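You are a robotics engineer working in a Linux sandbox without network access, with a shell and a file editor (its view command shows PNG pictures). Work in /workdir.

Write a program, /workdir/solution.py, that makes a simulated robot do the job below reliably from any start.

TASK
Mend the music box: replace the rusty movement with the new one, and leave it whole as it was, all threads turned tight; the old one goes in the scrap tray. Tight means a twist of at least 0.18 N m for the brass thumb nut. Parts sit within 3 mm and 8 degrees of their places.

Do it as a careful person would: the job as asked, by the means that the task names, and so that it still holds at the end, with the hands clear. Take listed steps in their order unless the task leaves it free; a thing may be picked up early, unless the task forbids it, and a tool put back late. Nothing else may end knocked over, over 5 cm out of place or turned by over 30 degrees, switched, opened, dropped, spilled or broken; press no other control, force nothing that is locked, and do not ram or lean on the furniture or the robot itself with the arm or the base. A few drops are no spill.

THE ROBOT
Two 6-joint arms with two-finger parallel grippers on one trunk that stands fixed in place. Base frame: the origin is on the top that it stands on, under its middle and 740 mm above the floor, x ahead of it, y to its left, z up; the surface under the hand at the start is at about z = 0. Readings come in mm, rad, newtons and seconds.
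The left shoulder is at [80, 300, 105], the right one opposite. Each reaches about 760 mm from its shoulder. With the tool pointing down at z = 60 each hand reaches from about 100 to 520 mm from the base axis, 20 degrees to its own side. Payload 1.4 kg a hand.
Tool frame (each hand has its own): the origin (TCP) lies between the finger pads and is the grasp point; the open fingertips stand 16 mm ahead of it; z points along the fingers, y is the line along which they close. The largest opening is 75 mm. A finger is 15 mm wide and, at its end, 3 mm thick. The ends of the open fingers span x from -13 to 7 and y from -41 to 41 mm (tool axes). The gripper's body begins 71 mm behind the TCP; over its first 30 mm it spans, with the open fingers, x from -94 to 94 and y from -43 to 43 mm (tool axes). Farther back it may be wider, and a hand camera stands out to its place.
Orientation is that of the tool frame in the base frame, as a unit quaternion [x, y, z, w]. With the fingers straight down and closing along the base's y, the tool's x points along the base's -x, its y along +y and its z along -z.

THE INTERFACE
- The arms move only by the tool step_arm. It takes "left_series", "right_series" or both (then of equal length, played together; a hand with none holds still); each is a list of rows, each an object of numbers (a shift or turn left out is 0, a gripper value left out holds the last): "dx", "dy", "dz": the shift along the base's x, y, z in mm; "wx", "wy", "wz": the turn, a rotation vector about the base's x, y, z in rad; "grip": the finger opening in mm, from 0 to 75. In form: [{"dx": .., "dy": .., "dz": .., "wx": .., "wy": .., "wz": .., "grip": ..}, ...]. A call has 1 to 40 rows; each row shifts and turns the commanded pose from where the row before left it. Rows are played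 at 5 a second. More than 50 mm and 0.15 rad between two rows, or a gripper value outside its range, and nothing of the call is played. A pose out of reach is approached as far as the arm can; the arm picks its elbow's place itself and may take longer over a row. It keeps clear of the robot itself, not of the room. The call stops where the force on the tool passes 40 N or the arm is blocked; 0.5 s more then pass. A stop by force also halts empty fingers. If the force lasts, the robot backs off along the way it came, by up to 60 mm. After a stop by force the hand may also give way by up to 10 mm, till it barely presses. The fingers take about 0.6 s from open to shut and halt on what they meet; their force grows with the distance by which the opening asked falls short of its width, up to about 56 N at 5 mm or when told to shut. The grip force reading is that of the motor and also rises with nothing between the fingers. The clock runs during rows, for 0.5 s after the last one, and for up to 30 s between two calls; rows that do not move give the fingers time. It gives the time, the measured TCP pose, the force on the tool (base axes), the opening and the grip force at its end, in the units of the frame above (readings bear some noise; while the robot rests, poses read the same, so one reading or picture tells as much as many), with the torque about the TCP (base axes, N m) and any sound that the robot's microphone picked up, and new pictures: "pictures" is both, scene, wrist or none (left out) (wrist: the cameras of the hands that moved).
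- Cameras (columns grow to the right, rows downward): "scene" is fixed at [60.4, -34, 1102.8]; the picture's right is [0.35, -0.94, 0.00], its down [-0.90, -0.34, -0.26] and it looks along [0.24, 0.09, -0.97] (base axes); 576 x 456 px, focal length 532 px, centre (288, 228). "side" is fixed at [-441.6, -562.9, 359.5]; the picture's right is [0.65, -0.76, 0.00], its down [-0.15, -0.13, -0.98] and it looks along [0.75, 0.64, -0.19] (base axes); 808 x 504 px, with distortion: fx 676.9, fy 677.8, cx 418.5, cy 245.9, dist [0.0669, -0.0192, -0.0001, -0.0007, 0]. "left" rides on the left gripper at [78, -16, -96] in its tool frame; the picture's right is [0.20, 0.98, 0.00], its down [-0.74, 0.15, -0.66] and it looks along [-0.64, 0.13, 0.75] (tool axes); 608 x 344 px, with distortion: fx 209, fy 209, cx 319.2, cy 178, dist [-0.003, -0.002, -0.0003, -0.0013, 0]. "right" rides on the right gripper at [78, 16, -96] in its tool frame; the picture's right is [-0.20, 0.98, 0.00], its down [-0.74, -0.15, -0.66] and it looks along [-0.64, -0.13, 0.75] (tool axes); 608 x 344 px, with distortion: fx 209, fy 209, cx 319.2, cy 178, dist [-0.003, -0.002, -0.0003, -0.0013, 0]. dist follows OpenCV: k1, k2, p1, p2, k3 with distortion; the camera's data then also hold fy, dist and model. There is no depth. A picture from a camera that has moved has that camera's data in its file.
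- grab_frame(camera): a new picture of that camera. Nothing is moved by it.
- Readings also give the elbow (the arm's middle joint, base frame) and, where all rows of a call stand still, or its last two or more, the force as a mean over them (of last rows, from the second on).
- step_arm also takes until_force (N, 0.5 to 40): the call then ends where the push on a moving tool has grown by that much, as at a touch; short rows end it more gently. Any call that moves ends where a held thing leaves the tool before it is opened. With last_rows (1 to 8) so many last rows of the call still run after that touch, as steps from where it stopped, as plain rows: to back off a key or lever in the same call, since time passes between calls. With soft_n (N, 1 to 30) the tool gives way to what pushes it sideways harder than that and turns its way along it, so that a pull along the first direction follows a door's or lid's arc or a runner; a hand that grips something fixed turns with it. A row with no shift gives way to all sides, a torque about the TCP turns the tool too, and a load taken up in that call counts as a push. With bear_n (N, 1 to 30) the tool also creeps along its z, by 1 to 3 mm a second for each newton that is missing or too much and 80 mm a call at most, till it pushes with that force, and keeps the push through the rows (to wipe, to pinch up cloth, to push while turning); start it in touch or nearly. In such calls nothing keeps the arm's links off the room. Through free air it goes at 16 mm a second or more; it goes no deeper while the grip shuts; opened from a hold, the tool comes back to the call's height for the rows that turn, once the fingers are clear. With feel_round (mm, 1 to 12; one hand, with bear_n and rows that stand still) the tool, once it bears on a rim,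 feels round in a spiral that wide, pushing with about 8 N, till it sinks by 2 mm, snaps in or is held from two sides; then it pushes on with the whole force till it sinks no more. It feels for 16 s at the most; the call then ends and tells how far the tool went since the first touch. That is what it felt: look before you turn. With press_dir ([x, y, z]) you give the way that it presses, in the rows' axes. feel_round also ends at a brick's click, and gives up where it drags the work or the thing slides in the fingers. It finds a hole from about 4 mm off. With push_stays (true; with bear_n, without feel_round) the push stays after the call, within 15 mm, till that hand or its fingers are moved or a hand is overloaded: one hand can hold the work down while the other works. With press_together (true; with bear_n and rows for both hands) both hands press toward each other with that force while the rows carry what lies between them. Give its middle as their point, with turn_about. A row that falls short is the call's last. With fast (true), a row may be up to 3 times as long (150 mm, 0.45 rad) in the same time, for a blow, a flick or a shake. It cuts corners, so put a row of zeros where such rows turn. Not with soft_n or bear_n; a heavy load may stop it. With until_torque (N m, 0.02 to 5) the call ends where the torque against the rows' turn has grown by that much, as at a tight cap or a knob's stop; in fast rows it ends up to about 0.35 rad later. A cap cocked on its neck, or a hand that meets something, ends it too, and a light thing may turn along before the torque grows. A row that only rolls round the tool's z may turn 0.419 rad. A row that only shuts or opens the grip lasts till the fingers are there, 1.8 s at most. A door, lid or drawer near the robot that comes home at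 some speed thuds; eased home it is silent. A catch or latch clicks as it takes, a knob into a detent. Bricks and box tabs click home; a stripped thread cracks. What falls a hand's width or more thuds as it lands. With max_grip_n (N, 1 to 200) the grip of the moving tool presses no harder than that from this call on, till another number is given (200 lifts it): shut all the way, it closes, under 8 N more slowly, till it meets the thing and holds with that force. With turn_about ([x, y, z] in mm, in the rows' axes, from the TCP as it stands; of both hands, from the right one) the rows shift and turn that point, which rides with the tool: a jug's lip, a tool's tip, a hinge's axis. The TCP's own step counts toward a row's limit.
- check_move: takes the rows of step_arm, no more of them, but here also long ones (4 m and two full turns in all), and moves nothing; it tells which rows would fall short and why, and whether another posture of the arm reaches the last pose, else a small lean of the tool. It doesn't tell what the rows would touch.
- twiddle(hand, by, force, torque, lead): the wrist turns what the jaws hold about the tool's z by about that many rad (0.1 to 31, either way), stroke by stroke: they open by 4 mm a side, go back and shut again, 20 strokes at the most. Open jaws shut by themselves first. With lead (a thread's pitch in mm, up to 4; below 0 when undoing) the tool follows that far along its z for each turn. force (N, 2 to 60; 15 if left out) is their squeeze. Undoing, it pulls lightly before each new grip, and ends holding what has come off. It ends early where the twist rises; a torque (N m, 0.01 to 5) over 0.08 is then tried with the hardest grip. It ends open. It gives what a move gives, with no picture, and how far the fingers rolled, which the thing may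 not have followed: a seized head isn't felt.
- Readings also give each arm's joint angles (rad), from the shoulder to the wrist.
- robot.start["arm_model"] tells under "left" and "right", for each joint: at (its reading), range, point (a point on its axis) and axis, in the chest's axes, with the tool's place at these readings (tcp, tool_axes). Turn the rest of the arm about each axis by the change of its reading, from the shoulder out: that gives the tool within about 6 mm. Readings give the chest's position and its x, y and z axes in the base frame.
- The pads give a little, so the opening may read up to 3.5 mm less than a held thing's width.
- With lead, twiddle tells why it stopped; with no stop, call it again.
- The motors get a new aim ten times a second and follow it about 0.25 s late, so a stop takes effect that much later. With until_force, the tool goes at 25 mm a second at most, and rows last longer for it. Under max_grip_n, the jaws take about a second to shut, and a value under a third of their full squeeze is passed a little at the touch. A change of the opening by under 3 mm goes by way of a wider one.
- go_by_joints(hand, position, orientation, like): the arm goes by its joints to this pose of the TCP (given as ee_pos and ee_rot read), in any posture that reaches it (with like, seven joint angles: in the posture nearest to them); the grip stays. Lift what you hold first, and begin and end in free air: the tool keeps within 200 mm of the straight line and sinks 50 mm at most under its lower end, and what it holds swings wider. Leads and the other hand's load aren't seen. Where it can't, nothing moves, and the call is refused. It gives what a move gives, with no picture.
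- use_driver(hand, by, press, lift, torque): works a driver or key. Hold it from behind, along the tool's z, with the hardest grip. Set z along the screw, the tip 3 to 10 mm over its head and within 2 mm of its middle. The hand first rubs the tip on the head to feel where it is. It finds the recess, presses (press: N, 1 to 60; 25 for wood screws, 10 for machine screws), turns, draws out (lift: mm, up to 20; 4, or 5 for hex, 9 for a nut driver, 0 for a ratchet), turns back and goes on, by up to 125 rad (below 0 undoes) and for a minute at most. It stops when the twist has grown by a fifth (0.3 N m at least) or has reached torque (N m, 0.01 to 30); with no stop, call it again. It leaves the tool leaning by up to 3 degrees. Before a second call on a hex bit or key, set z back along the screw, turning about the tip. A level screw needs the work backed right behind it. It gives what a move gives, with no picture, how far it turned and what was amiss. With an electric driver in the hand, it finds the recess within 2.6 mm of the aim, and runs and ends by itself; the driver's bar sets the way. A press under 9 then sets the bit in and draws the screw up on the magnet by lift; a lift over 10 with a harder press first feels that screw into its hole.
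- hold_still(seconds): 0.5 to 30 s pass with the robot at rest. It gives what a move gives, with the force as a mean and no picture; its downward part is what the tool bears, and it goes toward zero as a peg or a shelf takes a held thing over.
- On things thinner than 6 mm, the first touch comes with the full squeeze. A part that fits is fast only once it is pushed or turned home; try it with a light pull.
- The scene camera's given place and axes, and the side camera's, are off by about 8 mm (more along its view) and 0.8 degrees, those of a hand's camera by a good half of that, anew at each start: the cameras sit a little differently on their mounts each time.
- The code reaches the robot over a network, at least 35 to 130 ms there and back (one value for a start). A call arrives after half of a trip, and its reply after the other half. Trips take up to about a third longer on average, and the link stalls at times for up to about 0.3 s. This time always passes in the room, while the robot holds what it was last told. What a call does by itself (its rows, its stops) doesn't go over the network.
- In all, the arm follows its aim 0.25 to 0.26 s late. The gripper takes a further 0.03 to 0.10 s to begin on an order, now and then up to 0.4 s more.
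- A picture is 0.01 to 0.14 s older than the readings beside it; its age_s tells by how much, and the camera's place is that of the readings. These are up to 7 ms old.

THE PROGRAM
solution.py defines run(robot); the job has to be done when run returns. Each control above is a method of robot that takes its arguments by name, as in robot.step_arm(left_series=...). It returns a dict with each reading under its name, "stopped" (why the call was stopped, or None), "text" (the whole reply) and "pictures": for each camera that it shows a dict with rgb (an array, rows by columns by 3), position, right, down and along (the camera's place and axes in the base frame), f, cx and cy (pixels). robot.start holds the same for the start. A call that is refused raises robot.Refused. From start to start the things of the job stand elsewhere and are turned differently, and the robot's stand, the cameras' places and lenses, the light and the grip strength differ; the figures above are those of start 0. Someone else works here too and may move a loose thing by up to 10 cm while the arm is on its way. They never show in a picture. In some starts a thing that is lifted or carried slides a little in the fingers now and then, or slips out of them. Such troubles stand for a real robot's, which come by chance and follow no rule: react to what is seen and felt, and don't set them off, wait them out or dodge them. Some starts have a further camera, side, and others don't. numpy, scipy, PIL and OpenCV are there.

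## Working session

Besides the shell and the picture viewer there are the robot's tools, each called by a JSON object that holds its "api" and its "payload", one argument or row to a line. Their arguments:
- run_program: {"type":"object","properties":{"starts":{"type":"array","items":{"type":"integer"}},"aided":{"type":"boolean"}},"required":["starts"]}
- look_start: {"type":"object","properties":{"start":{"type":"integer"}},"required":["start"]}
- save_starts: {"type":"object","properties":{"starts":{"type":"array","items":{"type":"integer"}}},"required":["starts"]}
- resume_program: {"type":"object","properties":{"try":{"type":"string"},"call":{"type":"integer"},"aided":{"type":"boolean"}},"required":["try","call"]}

Start 0 reads:
t: 0.0
left_ee_pos: [397.1, 295.8, 115.5]
left_ee_rot: [-0.001, 1.0, -0.003, -0.008]
left_ft_force: [-0.4, -0.5, -0.1]
left_wrist_torque: [0.02, -0.03, 0.01]
left_grip_width: 75.0
left_grip_force: 0.0
left_joint angles: [0.009, 0.442, 0.0, 1.323, 1.391, 1.566, 0.009]
left_elbow: [193.1, 298.8, 343.9]
right_ee_pos: [396.3, -295.7, 121.3]
right_ee_rot: [-0.001, 1.0, 0.004, -0.016]
right_ft_force: [-0.4, 0.5, -0.2]
right_wrist_torque: [0.03, -0.03, -0.02]
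right_grip_width: 75.0
right_grip_force: 0.1
right_joint angles: [0.009, 0.457, 0.0, 1.283, 1.435, 1.564, 0.007]
right_elbow: [196.0, -299.0, 341.9]
chest position: [-0.0, 0.0, 104.9]
chest axes: [[1.0, 0.0, 0.0], [0.0, 1.0, 0.0], [0.0, 0.0, 1.0]]
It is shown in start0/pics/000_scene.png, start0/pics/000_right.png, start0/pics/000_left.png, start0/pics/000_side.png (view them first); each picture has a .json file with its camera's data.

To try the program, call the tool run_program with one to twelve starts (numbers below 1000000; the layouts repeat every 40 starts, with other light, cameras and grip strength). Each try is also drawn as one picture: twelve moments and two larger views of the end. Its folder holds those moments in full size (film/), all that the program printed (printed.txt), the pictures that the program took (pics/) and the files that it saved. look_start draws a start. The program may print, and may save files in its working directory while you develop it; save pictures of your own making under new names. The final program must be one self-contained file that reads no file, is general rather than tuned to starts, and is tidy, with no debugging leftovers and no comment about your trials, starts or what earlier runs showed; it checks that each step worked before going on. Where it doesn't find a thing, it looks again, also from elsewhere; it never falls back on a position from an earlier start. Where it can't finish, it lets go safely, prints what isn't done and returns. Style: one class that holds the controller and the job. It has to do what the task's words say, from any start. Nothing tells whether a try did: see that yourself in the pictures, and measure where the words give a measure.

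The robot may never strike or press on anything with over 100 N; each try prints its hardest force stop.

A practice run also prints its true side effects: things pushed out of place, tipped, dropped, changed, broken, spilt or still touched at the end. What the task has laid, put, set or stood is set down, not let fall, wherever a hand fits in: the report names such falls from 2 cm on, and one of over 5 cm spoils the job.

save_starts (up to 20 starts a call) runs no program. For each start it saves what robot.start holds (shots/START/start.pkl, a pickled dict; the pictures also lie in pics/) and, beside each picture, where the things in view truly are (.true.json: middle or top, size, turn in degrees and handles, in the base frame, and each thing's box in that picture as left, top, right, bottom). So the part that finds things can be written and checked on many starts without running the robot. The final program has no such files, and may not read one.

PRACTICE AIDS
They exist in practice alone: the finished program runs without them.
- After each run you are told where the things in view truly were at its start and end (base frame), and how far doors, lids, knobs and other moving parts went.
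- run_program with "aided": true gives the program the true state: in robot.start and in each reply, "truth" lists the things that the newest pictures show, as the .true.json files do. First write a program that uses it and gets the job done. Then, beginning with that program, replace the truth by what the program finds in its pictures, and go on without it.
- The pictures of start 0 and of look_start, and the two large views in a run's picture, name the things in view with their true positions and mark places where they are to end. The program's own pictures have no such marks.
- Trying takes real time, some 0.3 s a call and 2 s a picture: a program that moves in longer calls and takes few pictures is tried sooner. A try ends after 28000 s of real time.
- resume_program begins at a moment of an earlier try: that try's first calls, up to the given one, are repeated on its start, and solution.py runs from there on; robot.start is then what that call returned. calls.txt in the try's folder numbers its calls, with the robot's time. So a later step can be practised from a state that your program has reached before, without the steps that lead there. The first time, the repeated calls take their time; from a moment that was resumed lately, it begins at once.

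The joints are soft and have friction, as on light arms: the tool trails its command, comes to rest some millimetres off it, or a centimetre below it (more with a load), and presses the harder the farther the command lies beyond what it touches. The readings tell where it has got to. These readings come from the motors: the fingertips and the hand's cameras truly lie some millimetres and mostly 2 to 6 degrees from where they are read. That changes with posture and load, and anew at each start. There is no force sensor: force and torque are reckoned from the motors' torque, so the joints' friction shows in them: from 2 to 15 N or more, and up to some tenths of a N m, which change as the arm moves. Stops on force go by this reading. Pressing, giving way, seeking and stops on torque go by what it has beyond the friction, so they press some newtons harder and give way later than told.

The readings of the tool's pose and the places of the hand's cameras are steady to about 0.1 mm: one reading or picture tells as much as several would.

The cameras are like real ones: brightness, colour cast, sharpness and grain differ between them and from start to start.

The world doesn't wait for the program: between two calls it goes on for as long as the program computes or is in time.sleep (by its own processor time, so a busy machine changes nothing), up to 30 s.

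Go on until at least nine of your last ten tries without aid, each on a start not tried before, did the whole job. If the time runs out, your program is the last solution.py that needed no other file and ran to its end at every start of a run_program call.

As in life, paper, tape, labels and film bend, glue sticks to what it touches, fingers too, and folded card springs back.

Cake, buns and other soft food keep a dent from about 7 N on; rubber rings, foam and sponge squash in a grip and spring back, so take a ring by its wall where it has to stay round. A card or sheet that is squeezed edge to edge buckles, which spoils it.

```bash
cd /workdir; ls -laR . | head -50; for f in start0/pics/*.json; do echo $f; cat $f; echo; done; nproc; free -g; python3 -c "import cv2, scipy, numpy; print(cv2.__version__, scipy.__version__, numpy.__version__)"; pip list 2>/dev/null
```

```text
.:
total 16
drwxr-xr-x  4 agent agent 4096 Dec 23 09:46 .
drwxr-xr-x 22 root  root  4096 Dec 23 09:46 ..
drwxr-xr-x  2 agent agent 4096 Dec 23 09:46 pics
drwxr-xr-x  3 agent agent 4096 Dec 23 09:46 start0

./pics:
total 8
drwxr-xr-x 2 agent agent 4096 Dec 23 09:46 .
drwxr-xr-x 4 agent agent 4096 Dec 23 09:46 ..

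./start0:
total 12
drwxr-xr-x 3 agent agent 4096 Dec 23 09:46 .
drwxr-xr-x 4 agent agent 4096 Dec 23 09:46 ..
drwxr-xr-x 2 agent agent 4096 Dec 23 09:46 pics

./start0/pics:
total 1556
drwxr-xr-x 2 agent agent   4096 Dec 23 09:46 .
drwxr-xr-x 3 agent agent   4096 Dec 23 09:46 ..
-rw-r--r-- 1 agent agent    274 Jan  1  1970 000_left.json
-rw-r--r-- 1 agent agent 312632 Jan  1  1970 000_left.png
-rw-r--r-- 1 agent agent    276 Jan  1  1970 000_right.json
-rw-r--r-- 1 agent agent 238013 Jan  1  1970 000_right.png
-rw-r--r-- 1 agent agent    193 Jan  1  1970 000_scene.json
-rw-r--r-- 1 agent agent 364942 Jan  1  1970 000_scene.png
-rw-r--r-- 1 agent agent    277 Jan  1  1970 000_side.json
-rw-r--r-- 1 agent agent 640882 Jan  1  1970 000_side.png
start0/pics/000_left.json
{"position": [320.4, 280.0, 212.8], "right": [-0.2034, 0.9791, -0.0029], "down": [0.7483, 0.1573, 0.6444], "along": [0.6314, 0.129, -0.7646], "f": 209.0, "cx": 319.2, "cy": 178.0, "fy": 209.0, "dist": [-0.003, -0.002, -0.0003, -0.0013, 0], "model": "radial", "age_s": 0.106}
start0/pics/000_right.json
{"position": [321.2, -278.6, 221.1], "right": [0.2033, 0.9792, 0.0003], "down": [0.7582, -0.1576, 0.6327], "along": [0.6195, -0.1285, -0.7744], "f": 209.0, "cx": 319.2, "cy": 178.0, "fy": 209.0, "dist": [-0.003, -0.002, -0.0003, -0.0013, 0], "model": "radial", "age_s": 0.089}
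start0/pics/000_scene.json
{"position": [60.4, -34.0, 1102.8], "right": [0.3532, -0.9355, 0.0], "down": [-0.9035, -0.3411, -0.2597], "along": [0.2429, 0.0917, -0.9657], "f": 532.5, "cx": 288.0, "cy": 228.0, "age_s": 0.1}
start0/pics/000_side.json
{"position": [-441.6, -562.9, 359.5], "right": [0.6477, -0.7619, 0.0], "down": [-0.1472, -0.1251, -0.9812], "along": [0.7476, 0.6355, -0.1932], "f": 676.9, "cx": 418.5, "cy": 245.9, "fy": 677.8, "dist": [0.0669, -0.0192, -0.0001, -0.0007, 0], "model": "radial", "age_s": 0.093}
2
               total        used        free      shared  buff/cache   available
Mem:               3           0           3           0           0           3
Swap:              0           0           0
4.12.0 1.16.1 2.3.5
```

View /workdir/start0/pics/000_scene.png

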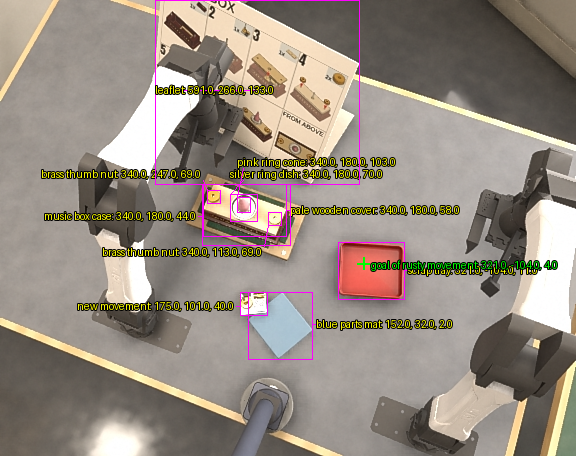

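View /workdir/start0/pics/000_side.png

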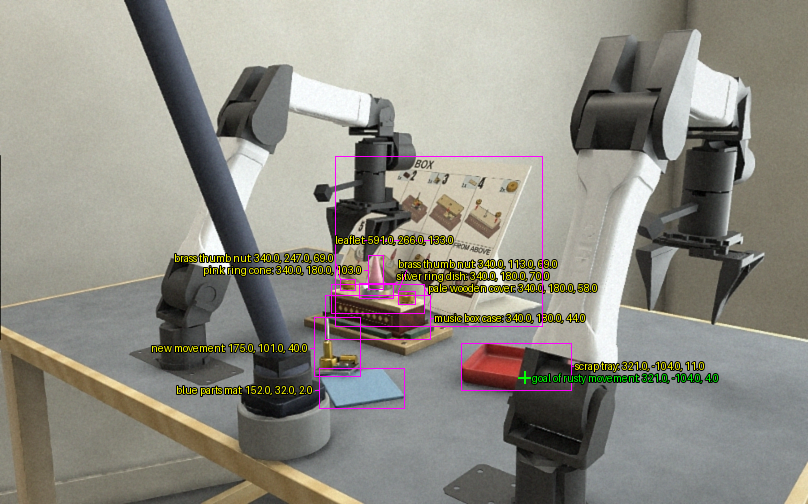

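View /workdir/start0/pics/000_left.png

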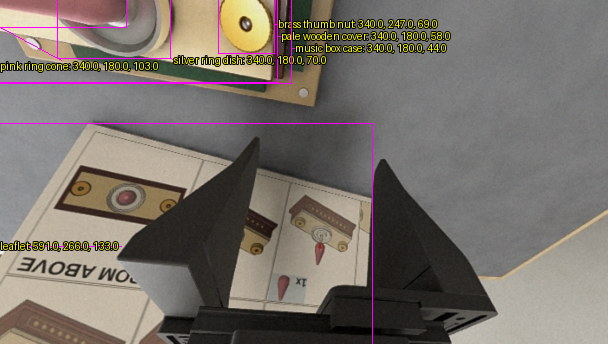

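View /workdir/start0/pics/000_right.png

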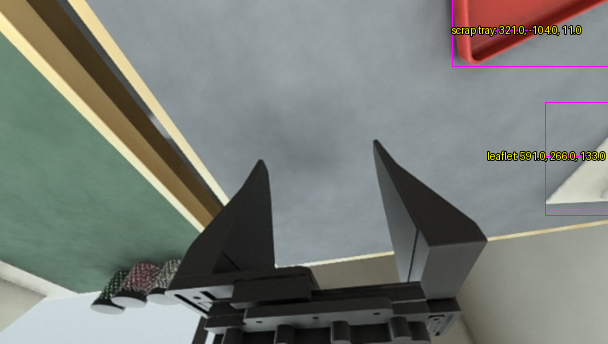

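{"api": "save_starts", "payload": {
  "starts": [0,1,2,3,4,5,6,7,8,9,10,11,12,13,14,15,16,17,18,19]
}}

```text
shots/0: start.pkl, pics/000_scene.true.json, pics/000_right.true.json, pics/000_left.true.json, pics/000_side.true.json
shots/1: start.pkl, pics/000_scene.true.json, pics/000_right.true.json, pics/000_left.true.json, pics/000_side.true.json
shots/2: start.pkl, pics/000_scene.true.json, pics/000_right.true.json, pics/000_left.true.json, pics/000_side.true.json
shots/3: start.pkl, pics/000_scene.true.json, pics/000_right.true.json, pics/000_left.true.json, pics/000_side.true.json
shots/4: start.pkl, pics/000_scene.true.json, pics/000_right.true.json, pics/000_left.true.json, pics/000_side.true.json
shots/5: start.pkl, pics/000_scene.true.json, pics/000_right.true.json, pics/000_left.true.json, pics/000_side.true.json
shots/6: start.pkl, pics/000_scene.true.json, pics/000_right.true.json, pics/000_left.true.json, pics/000_side.true.json
shots/7: start.pkl, pics/000_scene.true.json, pics/000_right.true.json, pics/000_left.true.json, pics/000_side.true.json
shots/8: start.pkl, pics/000_scene.true.json, pics/000_right.true.json, pics/000_left.true.json, pics/000_side.true.json
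shots/9: start.pkl, pics/000_scene.true.json, pics/000_right.true.json, pics/000_left.true.json, pics/000_side.true.json
shots/10: start.pkl, pics/000_scene.true.json, pics/000_right.true.json, pics/000_left.true.json, pics/000_side.true.json
shots/11: start.pkl, pics/000_scene.true.json, pics/000_right.true.json, pics/000_left.true.json, pics/000_side.true.json
shots/12: start.pkl, pics/000_scene.true.json, pics/000_right.true.json, pics/000_left.true.json, pics/000_side.true.json
shots/13: start.pkl, pics/000_scene.true.json, pics/000_right.true.json, pics/000_left.true.json, pics/000_side.true.json
shots/14: start.pkl, pics/000_scene.true.json, pics/000_right.true.json, pics/000_left.true.json, pics/000_side.true.json
shots/15: start.pkl, pics/000_scene.true.json, pics/000_right.true.json, pics/000_left.true.json, pics/000_side.true.json
shots/16: start.pkl, pics/000_scene.true.json, pics/000_right.true.json, pics/000_left.true.json, pics/000_side.true.json
shots/17: start.pkl, pics/000_scene.true.json, pics/000_right.true.json, pics/000_left.true.json, pics/000_side.true.json
shots/18: start.pkl, pics/000_scene.true.json, pics/000_right.true.json, pics/000_left.true.json, pics/000_side.true.json
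shots/19: start.pkl, pics/000_scene.true.json, pics/000_right.true.json, pics/000_left.true.json, pics/000_side.true.json
```

{"api": "save_starts", "payload": {
  "starts": [20,21,22,23,24,25,26,27,28,29,30,31,32,33,34,35,36,37,38,39]
}}

```text
shots/20: start.pkl, pics/000_scene.true.json, pics/000_right.true.json, pics/000_left.true.json, pics/000_side.true.json
shots/21: start.pkl, pics/000_scene.true.json, pics/000_right.true.json, pics/000_left.true.json, pics/000_side.true.json
shots/22: start.pkl, pics/000_scene.true.json, pics/000_right.true.json, pics/000_left.true.json, pics/000_side.true.json
shots/23: start.pkl, pics/000_scene.true.json, pics/000_right.true.json, pics/000_left.true.json, pics/000_side.true.json
shots/24: start.pkl, pics/000_scene.true.json, pics/000_right.true.json, pics/000_left.true.json, pics/000_side.true.json
shots/25: start.pkl, pics/000_scene.true.json, pics/000_right.true.json, pics/000_left.true.json, pics/000_side.true.json
shots/26: start.pkl, pics/000_scene.true.json, pics/000_right.true.json, pics/000_left.true.json, pics/000_side.true.json
shots/27: start.pkl, pics/000_scene.true.json, pics/000_right.true.json, pics/000_left.true.json, pics/000_side.true.json
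shots/28: start.pkl, pics/000_scene.true.json, pics/000_right.true.json, pics/000_left.true.json, pics/000_side.true.json
shots/29: start.pkl, pics/000_scene.true.json, pics/000_right.true.json, pics/000_left.true.json, pics/000_side.true.json
shots/30: start.pkl, pics/000_scene.true.json, pics/000_right.true.json, pics/000_left.true.json, pics/000_side.true.json
shots/31: start.pkl, pics/000_scene.true.json, pics/000_right.true.json, pics/000_left.true.json, pics/000_side.true.json
shots/32: start.pkl, pics/000_scene.true.json, pics/000_right.true.json, pics/000_left.true.json, pics/000_side.true.json
shots/33: start.pkl, pics/000_scene.true.json, pics/000_right.true.json, pics/000_left.true.json, pics/000_side.true.json
shots/34: start.pkl, pics/000_scene.true.json, pics/000_right.true.json, pics/000_left.true.json, pics/000_side.true.json
shots/35: start.pkl, pics/000_scene.true.json, pics/000_right.true.json, pics/000_left.true.json, pics/000_side.true.json
shots/36: start.pkl, pics/000_scene.true.json, pics/000_right.true.json, pics/000_left.true.json, pics/000_side.true.json
shots/37: start.pkl, pics/000_scene.true.json, pics/000_right.true.json, pics/000_left.true.json, pics/000_side.true.json
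shots/38: start.pkl, pics/000_scene.true.json, pics/000_right.true.json, pics/000_left.true.json, pics/000_side.true.json
shots/39: start.pkl, pics/000_scene.true.json, pics/000_right.true.json, pics/000_left.true.json, pics/000_side.true.json
```

```bash
cd /workdir; ls -R shots/0; cat shots/0/pics/000_scene.true.json; echo; python3 -c "
import pickle
s=pickle.load(open('shots/0/start.pkl','rb'))
for k,v in s.items():
    if k=='pictures':
        for c,p in v.items(): print(c,{a:(b if a!='rgb' else b.shape) for a,b in p.items()})
    else: print(k,repr(v))
"
```

```text
shots/0:
pics
start.pkl

shots/0/pics:
000_left.json
000_left.png
000_left.true.json
000_right.json
000_right.png
000_right.true.json
000_scene.json
000_scene.png
000_scene.true.json
000_side.json
000_side.png
000_side.true.json
{"time_s": 0.0, "things": [{"name": "new movement", "centre": [175.0, 101.0, 40.0], "size": [52.0, 44.0, 74.0], "yaw": -65.0, "tilt": 6, "foot_top_z": [0.0, 80.0], "box": [240, 292, 267, 315]}, {"name": "pale wooden cover", "centre": [340.0, 180.0, 58.0], "size": [158.0, 58.0, 8.0], "yaw": -90.0, "tilt": 0, "foot_top_z": [54.0, 62.0], "box": [203, 184, 286, 236]}, {"name": "silver ring dish", "centre": [340.0, 180.0, 70.0], "size": [54.0, 54.0, 12.0], "yaw": -90.0, "tilt": 0, "foot_top_z": [63.0, 76.0], "box": [230, 194, 257, 221]}, {"name": "pink ring cone", "centre": [340.0, 180.0, 103.0], "size": [24.0, 24.0, 55.0], "yaw": -90.0, "tilt": 0, "foot_top_z": [76.0, 131.0], "box": [237, 197, 250, 212]}, {"name": "brass thumb nut", "centre": [340.0, 247.0, 69.0], "size": [26.0, 26.0, 14.0], "yaw": -90.0, "tilt": 0, "foot_top_z": [62.0, 76.0], "box": [207, 190, 220, 203]}, {"name": "brass thumb nut", "centre": [340.0, 113.0, 69.0], "size": [26.0, 26.0, 14.0], "yaw": -90.0, "tilt":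 0, "foot_top_z": [62.0, 76.0], "box": [268, 212, 281, 225]}, {"name": "music scrap", "top": [321.0, -104.0, 4.0], "size": [124.0, 104.0], "yaw": -74.0}, {"name": "music box case", "centre": [340.0, 180.0, 44.0], "size": [170.0, 78.0, 59.0], "yaw": -90.0, "tilt": 0, "foot_top_z": [14.0, 73.0], "box": [202, 184, 290, 245]}, {"name": "leaflet", "centre": [591.0, 266.0, 133.0], "size": [420.0, 193.0, 265.0], "yaw": -101.0, "tilt": 0, "foot_top_z": [0.0, 265.0], "box": [155, 0, 359, 184]}, {"name": "scrap tray", "centre": [321.0, -104.0, 11.0], "size": [130.0, 110.0, 22.0], "yaw": -74.0, "tilt": 0, "foot_top_z": [0.0, 22.0], "box": [338, 242, 404, 299]}, {"name": "blue parts mat", "centre": [152.0, 32.0, 2.0], "size": [100.0, 90.0, 5.0], "yaw": -120.0, "tilt": 0, "foot_top_z": [0.0, 5.0], "box": [248, 292, 312, 359]}]}
stopped None
text 't: 0.0\nleft_ee_pos: [397.1, 295.8, 115.5]\nleft_ee_rot: [-0.001, 1.0, -0.003, -0.008]\nleft_ft_force: [-0.4, -0.5, -0.1]\nleft_wrist_torque: [0.02, -0.03, 0.01]\nleft_grip_width: 75.0\nleft_grip_force: 0.0\nleft_joint angles: [0.009, 0.442, 0.0, 1.323, 1.391, 1.566, 0.009]\nleft_elbow: [193.1, 298.8, 343.9]\nright_ee_pos: [396.3, -295.7, 121.3]\nright_ee_rot: [-0.001, 1.0, 0.004, -0.016]\nright_ft_force: [-0.4, 0.5, -0.2]\nright_wrist_torque: [0.03, -0.03, -0.02]\nright_grip_width: 75.0\nright_grip_force: 0.1\nright_joint angles: [0.009, 0.457, 0.0, 1.283, 1.435, 1.564, 0.007]\nright_elbow: [196.0, -299.0, 341.9]\nchest position: [-0.0, 0.0, 104.9]\nchest axes: [[1.0, 0.0, 0.0], [0.0, 1.0, 0.0], [0.0, 0.0, 1.0]]'
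t 0.0
left_ee_pos [397.1, 295.8, 115.5]
left_ee_rot [-0.001, 1.0, -0.003, -0.008]
left_ft_force [-0.4, -0.5, -0.1]
left_wrist_torque [0.02, -0.03, 0.01]
left_grip_width 75.0
left_grip_force 0.0
left_joint angles [0.009, 0.442, 0.0, 1.323, 1.391, 1.566, 0.009]
left_elbow [193.1, 298.8, 343.9]
right_ee_pos [396.3, -295.7, 121.3]
right_ee_rot [-0.001, 1.0, 0.004, -0.016]
right_ft_force [-0.4, 0.5, -0.2]
right_wrist_torque [0.03, -0.03, -0.02]
right_grip_width 75.0
right_grip_force 0.1
right_joint angles [0.009, 0.457, 0.0, 1.283, 1.435, 1.564, 0.007]
right_elbow [196.0, -299.0, 341.9]
chest position [-0.0, 0.0, 104.9]
chest axes [[1.0, 0.0, 0.0], [0.0, 1.0, 0.0], [0.0, 0.0, 1.0]]
scene {'position': array([  60.4,  -34. , 1102.8]), 'right': array([ 0.3532, -0.9355,  0.    ]), 'down': array([-0.9035, -0.3411, -0.2597]), 'along': array([ 0.2429,  0.0917, -0.9657]), 'f': 532.5, 'cx': 288.0, 'cy': 228.0, 'age_s': 0.1, 'rgb': (456, 576, 3)}
right {'position': array([ 321.2, -278.6,  221.1]), 'right': array([2.033e-01, 9.792e-01, 3.000e-04]), 'down': array([ 0.7582, -0.1576,  0.6327]), 'along': array([ 0.6195, -0.1285, -0.7744]), 'f': 209.0, 'cx': 319.2, 'cy': 178.0, 'fy': 209.0, 'dist': array([-0.003 , -0.002 , -0.0003, -0.0013,  0.    ]), 'model': 'radial', 'age_s': 0.089, 'rgb': (344, 608, 3)}
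left {'position': array([320.4, 280. , 212.8]), 'right': array([-0.2034,  0.9791, -0.0029]), 'down': array([0.7483, 0.1573, 0.6444]), 'along': array([ 0.6314,  0.129 , -0.7646]), 'f': 209.0, 'cx': 319.2, 'cy': 178.0, 'fy': 209.0, 'dist': array([-0.003 , -0.002 , -0.0003, -0.0013,  0.    ]), 'model': 'radial', 'age_s': 0.106, 'rgb': (344, 608, 3)}
side {'position': array([-441.6, -562.9,  359.5]), 'right': array([ 0.6477, -0.7619,  0.    ]), 'down': array([-0.1472, -0.1251, -0.9812]), 'along': array([ 0.7476,  0.6355, -0.1932]), 'f': 676.9, 'cx': 418.5, 'cy': 245.9, 'fy': 677.8, 'dist': array([ 0.0669, -0.0192, -0.0001, -0.0007,  0.    ]), 'model': 'radial', 'age_s': 0.093, 'rgb': (504, 808, 3)}
arm_model {'left': {'at': [0.00803, 0.44209, 0.0, 1.32366, 1.3919, 1.56539, 0.0096], 'range': [[-2.58309, 3.01942], [-1.53589, 2.05949], [0.0, 0.0], [0.03491, 3.05433], [-1.53589, 1.53589], [0.03491, 3.10669], [-2.05949, 2.05949]], 'point': [[60.0, 300.0, -40.9], [80.0, 299.8, 0.0], [80.0, 299.8, 0.0], [192.9, 298.9, 238.7], [444.9, 296.9, 250.1], [483.2, 296.6, 175.4], [443.2, 296.8, 140.8]], 'axis': [[0.0, 0.0, -1.0], [0.008, 1.0, 0.0], [0.0, 0.0, 0.0], [0.008, 1.0, 0.0], [0.008, 1.0, 0.0], [0.9998, -0.008, -0.016], [0.016, 0.0053, 0.9999]], 'slides': [False, False, False, False, False, False, False], 'tcp': [397.1, 296.0, 10.5], 'tool_axes': [[-0.9999, -0.0016, 0.0161], [-0.0017, 1.0, -0.0053], [-0.016, -0.0053, -0.9999]]}, 'right': {'at': [0.00838, 0.45658, 0.0, 1.28247, 1.43431, 1.56329, 0.0075], 'range': [[-2.58309, 3.01942], [-1.53589, 2.05949], [0.0, 0.0], [0.03491, 3.05433], [-1.53589, 1.53589], [0.03491, 3.10669], [-2.05949, 2.05949]], 'point': [[60.0, -300.0, -40.9], [80.0, -299.8, 0.0], [80.0, -299.8, 0.0], [196.4, -298.8, 237.0], [448.0, -296.7, 255.1], [485.1, -296.4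, 179.9], [444.5, -296.5, 145.9]], 'axis': [[0.0, 0.0, 1.0], [-0.0084, 1.0, 0.0], [0.0, 0.0, 0.0], [-0.0084, 1.0, 0.0], [-0.0084, 1.0, 0.0], [-0.9995, -0.0084, 0.0317], [-0.0318, 0.0072, -0.9995]], 'slides': [False, False, False, False, False, False, False], 'tcp': [396.4, -295.6, 16.3], 'tool_axes': [[-0.9995, -0.0009, 0.0318], [-0.0007, 1.0, 0.0073], [-0.0318, 0.0072, -0.9995]]}}
```

```bash
cd /workdir; python3 -c "
import json,glob,os
for s in range(40):
    th={}
    for f in sorted(glob.glob(f'shots/{s}/pics/*.true.json')):
        for t in json.load(open(f))['things']:
            th[(t['name'],tuple(t.get('centre',t.get('top'))))]=t
    print('---',s,[os.path.basename(f)[4:-10] for f in glob.glob(f'shots/{s}/pics/*.true.json')])
    for k,t in sorted(th.items()):
        print('   ',t['name'],k[1],t['size'],t['yaw'],t.get('tilt'),t.get('foot_top_z'))
" > alltruth.txt; head -120 alltruth.txt
```

```text
--- 0 ['side', 'scene', 'right', 'left']
    blue parts mat (152.0, 32.0, 2.0) [100.0, 90.0, 5.0] -120.0 0 [0.0, 5.0]
    brass thumb nut (340.0, 113.0, 69.0) [26.0, 26.0, 14.0] -90.0 0 [62.0, 76.0]
    brass thumb nut (340.0, 247.0, 69.0) [26.0, 26.0, 14.0] -90.0 0 [62.0, 76.0]
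    leaflet (591.0, 266.0, 133.0) [420.0, 193.0, 265.0] -101.0 0 [0.0, 265.0]
    music box case (340.0, 180.0, 44.0) [170.0, 78.0, 59.0] -90.0 0 [14.0, 73.0]
    music scrap (321.0, -104.0, 4.0) [124.0, 104.0] -74.0 None None
    new movement (175.0, 101.0, 40.0) [52.0, 44.0, 74.0] -65.0 6 [0.0, 80.0]
    pale wooden cover (340.0, 180.0, 58.0) [158.0, 58.0, 8.0] -90.0 0 [54.0, 62.0]
    pink ring cone (340.0, 180.0, 103.0) [24.0, 24.0, 55.0] -90.0 0 [76.0, 131.0]
    scrap tray (321.0, -104.0, 11.0) [130.0, 110.0, 22.0] -74.0 0 [0.0, 22.0]
    silver ring dish (340.0, 180.0, 70.0) [54.0, 54.0, 12.0] -90.0 0 [63.0, 76.0]
--- 1 ['side', 'scene', 'right', 'left']
    blue parts mat (240.0, -80.0, 3.0) [100.0, 90.0, 5.0] -90.0 0 [0.0, 5.0]
    brass thumb nut (290.0, 63.0, 69.0) [26.0, 26.0, 14.0] -90.0 0 [62.0, 76.0]
    brass thumb nut (290.0, 197.0, 69.0) [26.0, 26.0, 14.0] -90.0 0 [62.0, 76.0]
    leaflet (567.0, 155.0, 133.0) [420.0, 193.0, 265.0] -88.0 0 [0.0, 265.0]
    music box case (290.0, 130.0, 44.0) [170.0, 78.0, 59.0] -90.0 0 [14.0, 73.0]
    music scrap (357.0, -147.0, 4.0) [124.0, 104.0] -92.0 None None
    new movement (396.0, 172.0, 37.0) [52.0, 44.0, 74.0] 34.0 0 [0.0, 74.0]
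    pale wooden cover (290.0, 130.0, 58.0) [158.0, 58.0, 8.0] -90.0 0 [54.0, 62.0]
    pink ring cone (290.0, 130.0, 103.0) [24.0, 24.0, 55.0] -90.0 0 [76.0, 131.0]
    scrap tray (357.0, -147.0, 11.0) [130.0, 110.0, 22.0] -92.0 0 [0.0, 22.0]
    silver ring dish (290.0, 130.0, 70.0) [54.0, 54.0, 12.0] -90.0 0 [63.0, 76.0]
--- 2 ['side', 'scene', 'right', 'left']
    blue parts mat (84.0, -165.0, 2.0) [100.0, 90.0, 5.0] -72.0 0 [0.0, 5.0]
    brass thumb nut (240.0, -37.0, 69.0) [26.0, 26.0, 14.0] -90.0 0 [62.0, 76.0]
    brass thumb nut (240.0, 97.0, 69.0) [26.0, 26.0, 14.0] -90.0 0 [62.0, 76.0]
    leaflet (502.0, 27.0, 133.0) [420.0, 193.0, 265.0] -89.0 0 [0.0, 265.0]
    music box case (240.0, 30.0, 44.0) [170.0, 78.0, 59.0] -90.0 0 [14.0, 73.0]
    music scrap (268.0, -186.0, 4.0) [124.0, 104.0] -111.0 None None
    new movement (73.0, -122.0, 42.0) [52.0, 44.0, 74.0] -89.0 0 [5.0, 79.0]
    pale wooden cover (240.0, 30.0, 58.0) [158.0, 58.0, 8.0] -90.0 0 [54.0, 62.0]
    pink ring cone (240.0, 30.0, 103.0) [24.0, 24.0, 55.0] -90.0 0 [76.0, 131.0]
    scrap tray (268.0, -186.0, 11.0) [130.0, 110.0, 22.0] -111.0 0 [0.0, 22.0]
    silver ring dish (240.0, 30.0, 70.0) [54.0, 54.0, 12.0] -90.0 0 [63.0, 76.0]
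--- 3 ['side', 'scene', 'right', 'left']
    blue parts mat (290.0, -130.0, 3.0) [100.0, 90.0, 5.0] -90.0 0 [0.0, 5.0]
    brass thumb nut (340.0, 13.0, 69.0) [26.0, 26.0, 14.0] -90.0 0 [62.0, 76.0]
    brass thumb nut (340.0, 147.0, 69.0) [26.0, 26.0, 14.0] -90.0 0 [62.0, 76.0]
    leaflet (631.0, 148.0, 133.0) [420.0, 193.0, 265.0] -91.0 0 [0.0, 265.0]
    music box case (340.0, 80.0, 44.0) [170.0, 78.0, 59.0] -90.0 0 [14.0, 73.0]
    music scrap (414.0, -133.0, 4.0) [124.0, 104.0] -90.0 None None
    new movement (180.0, -48.0, 37.0) [52.0, 44.0, 74.0] 19.0 0 [0.0, 74.0]
    pale wooden cover (340.0, 80.0, 58.0) [158.0, 58.0, 8.0] -90.0 0 [54.0, 62.0]
    pink ring cone (340.0, 80.0, 103.0) [24.0, 24.0, 55.0] -90.0 0 [76.0, 131.0]
    scrap tray (414.0, -133.0, 11.0) [130.0, 110.0, 22.0] -90.0 0 [0.0, 22.0]
    silver ring dish (340.0, 80.0, 70.0) [54.0, 54.0, 12.0] -90.0 0 [63.0, 76.0]
--- 4 ['side', 'scene', 'right', 'left']
    blue parts mat (290.0, -180.0, 3.0) [100.0, 90.0, 5.0] -90.0 0 [0.0, 5.0]
    brass thumb nut (340.0, -37.0, 69.0) [26.0, 26.0, 14.0] -90.0 0 [62.0, 76.0]
    brass thumb nut (340.0, 97.0, 69.0) [26.0, 26.0, 14.0] -90.0 0 [62.0, 76.0]
    leaflet (532.0, 152.0, 133.0) [420.0, 193.0, 265.0] -84.0 0 [0.0, 265.0]
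    music box case (340.0, 30.0, 44.0) [170.0, 78.0, 59.0] -90.0 0 [14.0, 73.0]
    music scrap (492.0, -212.0, 4.0) [124.0, 104.0] -102.0 None None
    new movement (217.0, 73.0, 37.0) [52.0, 44.0, 74.0] 8.0 0 [0.0, 74.0]
    pale wooden cover (340.0, 30.0, 58.0) [158.0, 58.0, 8.0] -90.0 0 [54.0, 62.0]
    pink ring cone (340.0, 30.0, 103.0) [24.0, 24.0, 55.0] -90.0 0 [76.0, 131.0]
    scrap tray (492.0, -212.0, 11.0) [130.0, 110.0, 22.0] -102.0 0 [0.0, 22.0]
    silver ring dish (340.0, 30.0, 70.0) [54.0, 54.0, 12.0] -90.0 0 [63.0, 76.0]
--- 5 ['side', 'scene', 'right', 'left']
    blue parts mat (190.0, -180.0, 3.0) [100.0, 90.0, 5.0] -90.0 0 [0.0, 5.0]
    brass thumb nut (240.0, -37.0, 69.0) [26.0, 26.0, 14.0] -90.0 0 [62.0, 76.0]
    brass thumb nut (240.0, 97.0, 69.0) [26.0, 26.0, 14.0] -90.0 0 [62.0, 76.0]
    leaflet (512.0, 32.0, 133.0) [420.0, 193.0, 265.0] -85.0 0 [0.0, 265.0]
    music box case (240.0, 30.0, 44.0) [170.0, 78.0, 59.0] -90.0 0 [14.0, 73.0]
    music scrap (313.0, -183.0, 4.0) [124.0, 104.0] -96.0 None None
    new movement (347.0, 32.0, 37.0) [52.0, 44.0, 74.0] -32.0 0 [0.0, 74.0]
    pale wooden cover (240.0, 30.0, 58.0) [158.0, 58.0, 8.0] -90.0 0 [54.0, 62.0]
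    pink ring cone (240.0, 30.0, 103.0) [24.0, 24.0, 55.0] -90.0 0 [76.0, 131.0]
    scrap tray (313.0, -183.0, 11.0) [130.0, 110.0, 22.0] -96.0 0 [0.0, 22.0]
    silver ring dish (240.0, 30.0, 70.0) [54.0, 54.0, 12.0] -90.0 0 [63.0, 76.0]
--- 6 ['side', 'scene', 'right', 'left']
    blue parts mat (290.0, -80.0, 3.0) [100.0, 90.0, 5.0] -90.0 0 [0.0, 5.0]
    brass thumb nut (340.0, 63.0, 69.0) [26.0, 26.0, 14.0] -90.0 0 [62.0, 76.0]
    brass thumb nut (340.0, 197.0, 69.0) [26.0, 26.0, 14.0] -90.0 0 [62.0, 76.0]
    leaflet (606.0, 118.0, 133.0) [420.0, 193.0, 265.0] -90.0 0 [0.0, 265.0]
    music box case (340.0, 130.0, 44.0) [170.0, 78.0, 59.0] -90.0 0 [14.0, 73.0]
    music scrap (429.0, -137.0, 4.0) [124.0, 104.0] -91.0 None None
    new movement (222.0, -157.0, 37.0) [52.0, 44.0, 74.0] -127.0 0 [0.0, 74.0]
    pale wooden cover (340.0, 130.0, 58.0) [158.0, 58.0, 8.0] -90.0 0 [54.0, 62.0]
    pink ring cone (340.0, 130.0, 103.0) [24.0, 24.0, 55.0] -90.0 0 [76.0, 131.0]
    scrap tray (429.0, -137.0, 11.0) [130.0, 110.0, 22.0] -91.0 0 [0.0, 22.0]
    silver ring dish (340.0, 130.0, 70.0) [54.0, 54.0, 12.0] -90.0 0 [63.0, 76.0]
--- 7 ['side', 'scene', 'right', 'left']
    blue parts mat (290.0, -180.0, 3.0) [100.0, 90.0, 5.0] -90.0 0 [0.0, 5.0]
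    brass thumb nut (340.0, -37.0, 69.0) [26.0, 26.0, 14.0] -90.0 0 [62.0, 76.0]
    brass thumb nut (340.0, 97.0, 69.0) [26.0, 26.0, 14.0] -90.0 0 [62.0, 76.0]
    leaflet (619.0, 41.0, 133.0) [420.0, 193.0, 265.0] -89.0 0 [0.0, 265.0]
    music box case (340.0, 30.0, 44.0) [170.0, 78.0, 59.0] -90.0 0 [14.0, 73.0]
    music scrap (425.0, -172.0, 4.0) [124.0, 104.0] -85.0 None None
    new movement (159.0, -77.0, 37.0) [52.0, 44.0, 74.0] 174.0 0 [0.0, 74.0]
    pale wooden cover (340.0, 30.0, 58.0) [158.0, 58.0, 8.0] -90.0 0 [54.0, 62.0]
    pink ring cone (340.0, 30.0, 103.0) [24.0, 24.0, 55.0] -90.0 0 [76.0, 131.0]
    scrap tray (425.0, -172.0, 11.0) [130.0, 110.0, 22.0] -85.0 0 [0.0, 22.0]
    silver ring dish (340.0, 30.0, 70.0) [54.0, 54.0, 12.0] -90.0 0 [63.0, 76.0]
--- 8 ['side', 'scene', 'right', 'left']
    blue parts mat (283.0, -131.0, 2.0) [100.0, 90.0, 5.0] -97.0 0 [0.0, 5.0]
    brass thumb nut (340.0, 13.0, 69.0) [26.0, 26.0, 14.0] -90.0 0 [62.0, 76.0]
    brass thumb nut (340.0, 147.0, 69.0) [26.0, 26.0, 14.0] -90.0 0 [62.0, 76.0]
    leaflet (620.0, 52.0, 133.0) [420.0, 193.0, 265.0] -88.0 0 [0.0, 265.0]
    music box case (340.0, 80.0, 44.0) [170.0, 78.0, 59.0] -90.0 0 [14.0, 73.0]
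    music scrap (442.0, -144.0, 4.0) [124.0, 104.0] -89.0 None None
    new movement (320.0, -68.0, 40.0) [52.0, 44.0, 74.0] 148.0 7 [0.0, 80.0]
    pale wooden cover (340.0, 80.0, 58.0) [158.0, 58.0, 8.0] -90.0 0 [54.0, 62.0]
    pink ring cone (340.0, 80.0, 103.0) [24.0, 24.0, 55.0] -90.0 0 [76.0, 131.0]
    scrap tray (442.0, -144.0, 11.0) [130.0, 110.0, 22.0] -89.0 0 [0.0, 22.0]
    silver ring dish (340.0, 80.0, 70.0) [54.0, 54.0, 12.0] -90.0 0 [63.0, 76.0]
--- 9 ['side', 'scene', 'right', 'left']
    blue parts mat (290.0, -230.0, 3.0) [100.0, 90.0, 5.0] -90.0 0 [0.0, 5.0]
    brass thumb nut (340.0, -87.0, 69.0) [26.0, 26.0, 14.0] -90.0 0 [62.0, 76.0]
    brass thumb nut (340.0, 47.0, 69.0) [26.0, 26.0, 14.0] -90.0 0 [62.0, 76.0]
    leaflet (541.0, 94.0, 133.0) [420.0, 193.0, 265.0] -86.0 0 [0.0, 265.0]
    music box case (340.0, -20.0, 44.0) [170.0, 78.0, 59.0] -90.0 0 [14.0, 73.0]
    music scrap (433.0, -240.0, 4.0) [124.0, 104.0] -96.0 None None
    new movement (213.0, -315.0, 37.0) [52.0, 44.0, 74.0] 73.0 0 [0.0, 74.0]
    pale wooden cover (340.0, -20.0, 58.0) [158.0, 58.0, 8.0] -90.0 0 [54.0, 62.0]
    pink ring cone (340.0, -20.0, 103.0) [24.0, 24.0, 55.0] -90.0 0 [76.0, 131.0]
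    scrap tray (433.0, -240.0, 11.0) [130.0, 110.0, 22.0] -96.0 0 [0.0, 22.0]
    silver ring dish (340.0, -20.0, 70.0) [54.0, 54.0, 12.0] -90.0 0 [63.0, 76.0]
```

```bash
cd /workdir; mkdir -p v; python3 -c "
import cv2,numpy as np
for k in range(0,40,12):
    ims=[cv2.imread(f'shots/{s}/pics/000_scene.png') for s in range(k,min(40,k+12))]
    ims=[cv2.resize(i,(576,456)) for i in ims]
    while len(ims)<12: ims.append(np.zeros_like(ims[0]))
    for i,im in enumerate(ims): cv2.putText(im,str(k+i),(5,25),0,1,(0,255,255),2)
    cv2.imwrite(f'v/sc{k}.png',np.vstack([np.hstack(ims[r*4:r*4+4]) for r in range(3)]))
"
```

```text
(no output)
```

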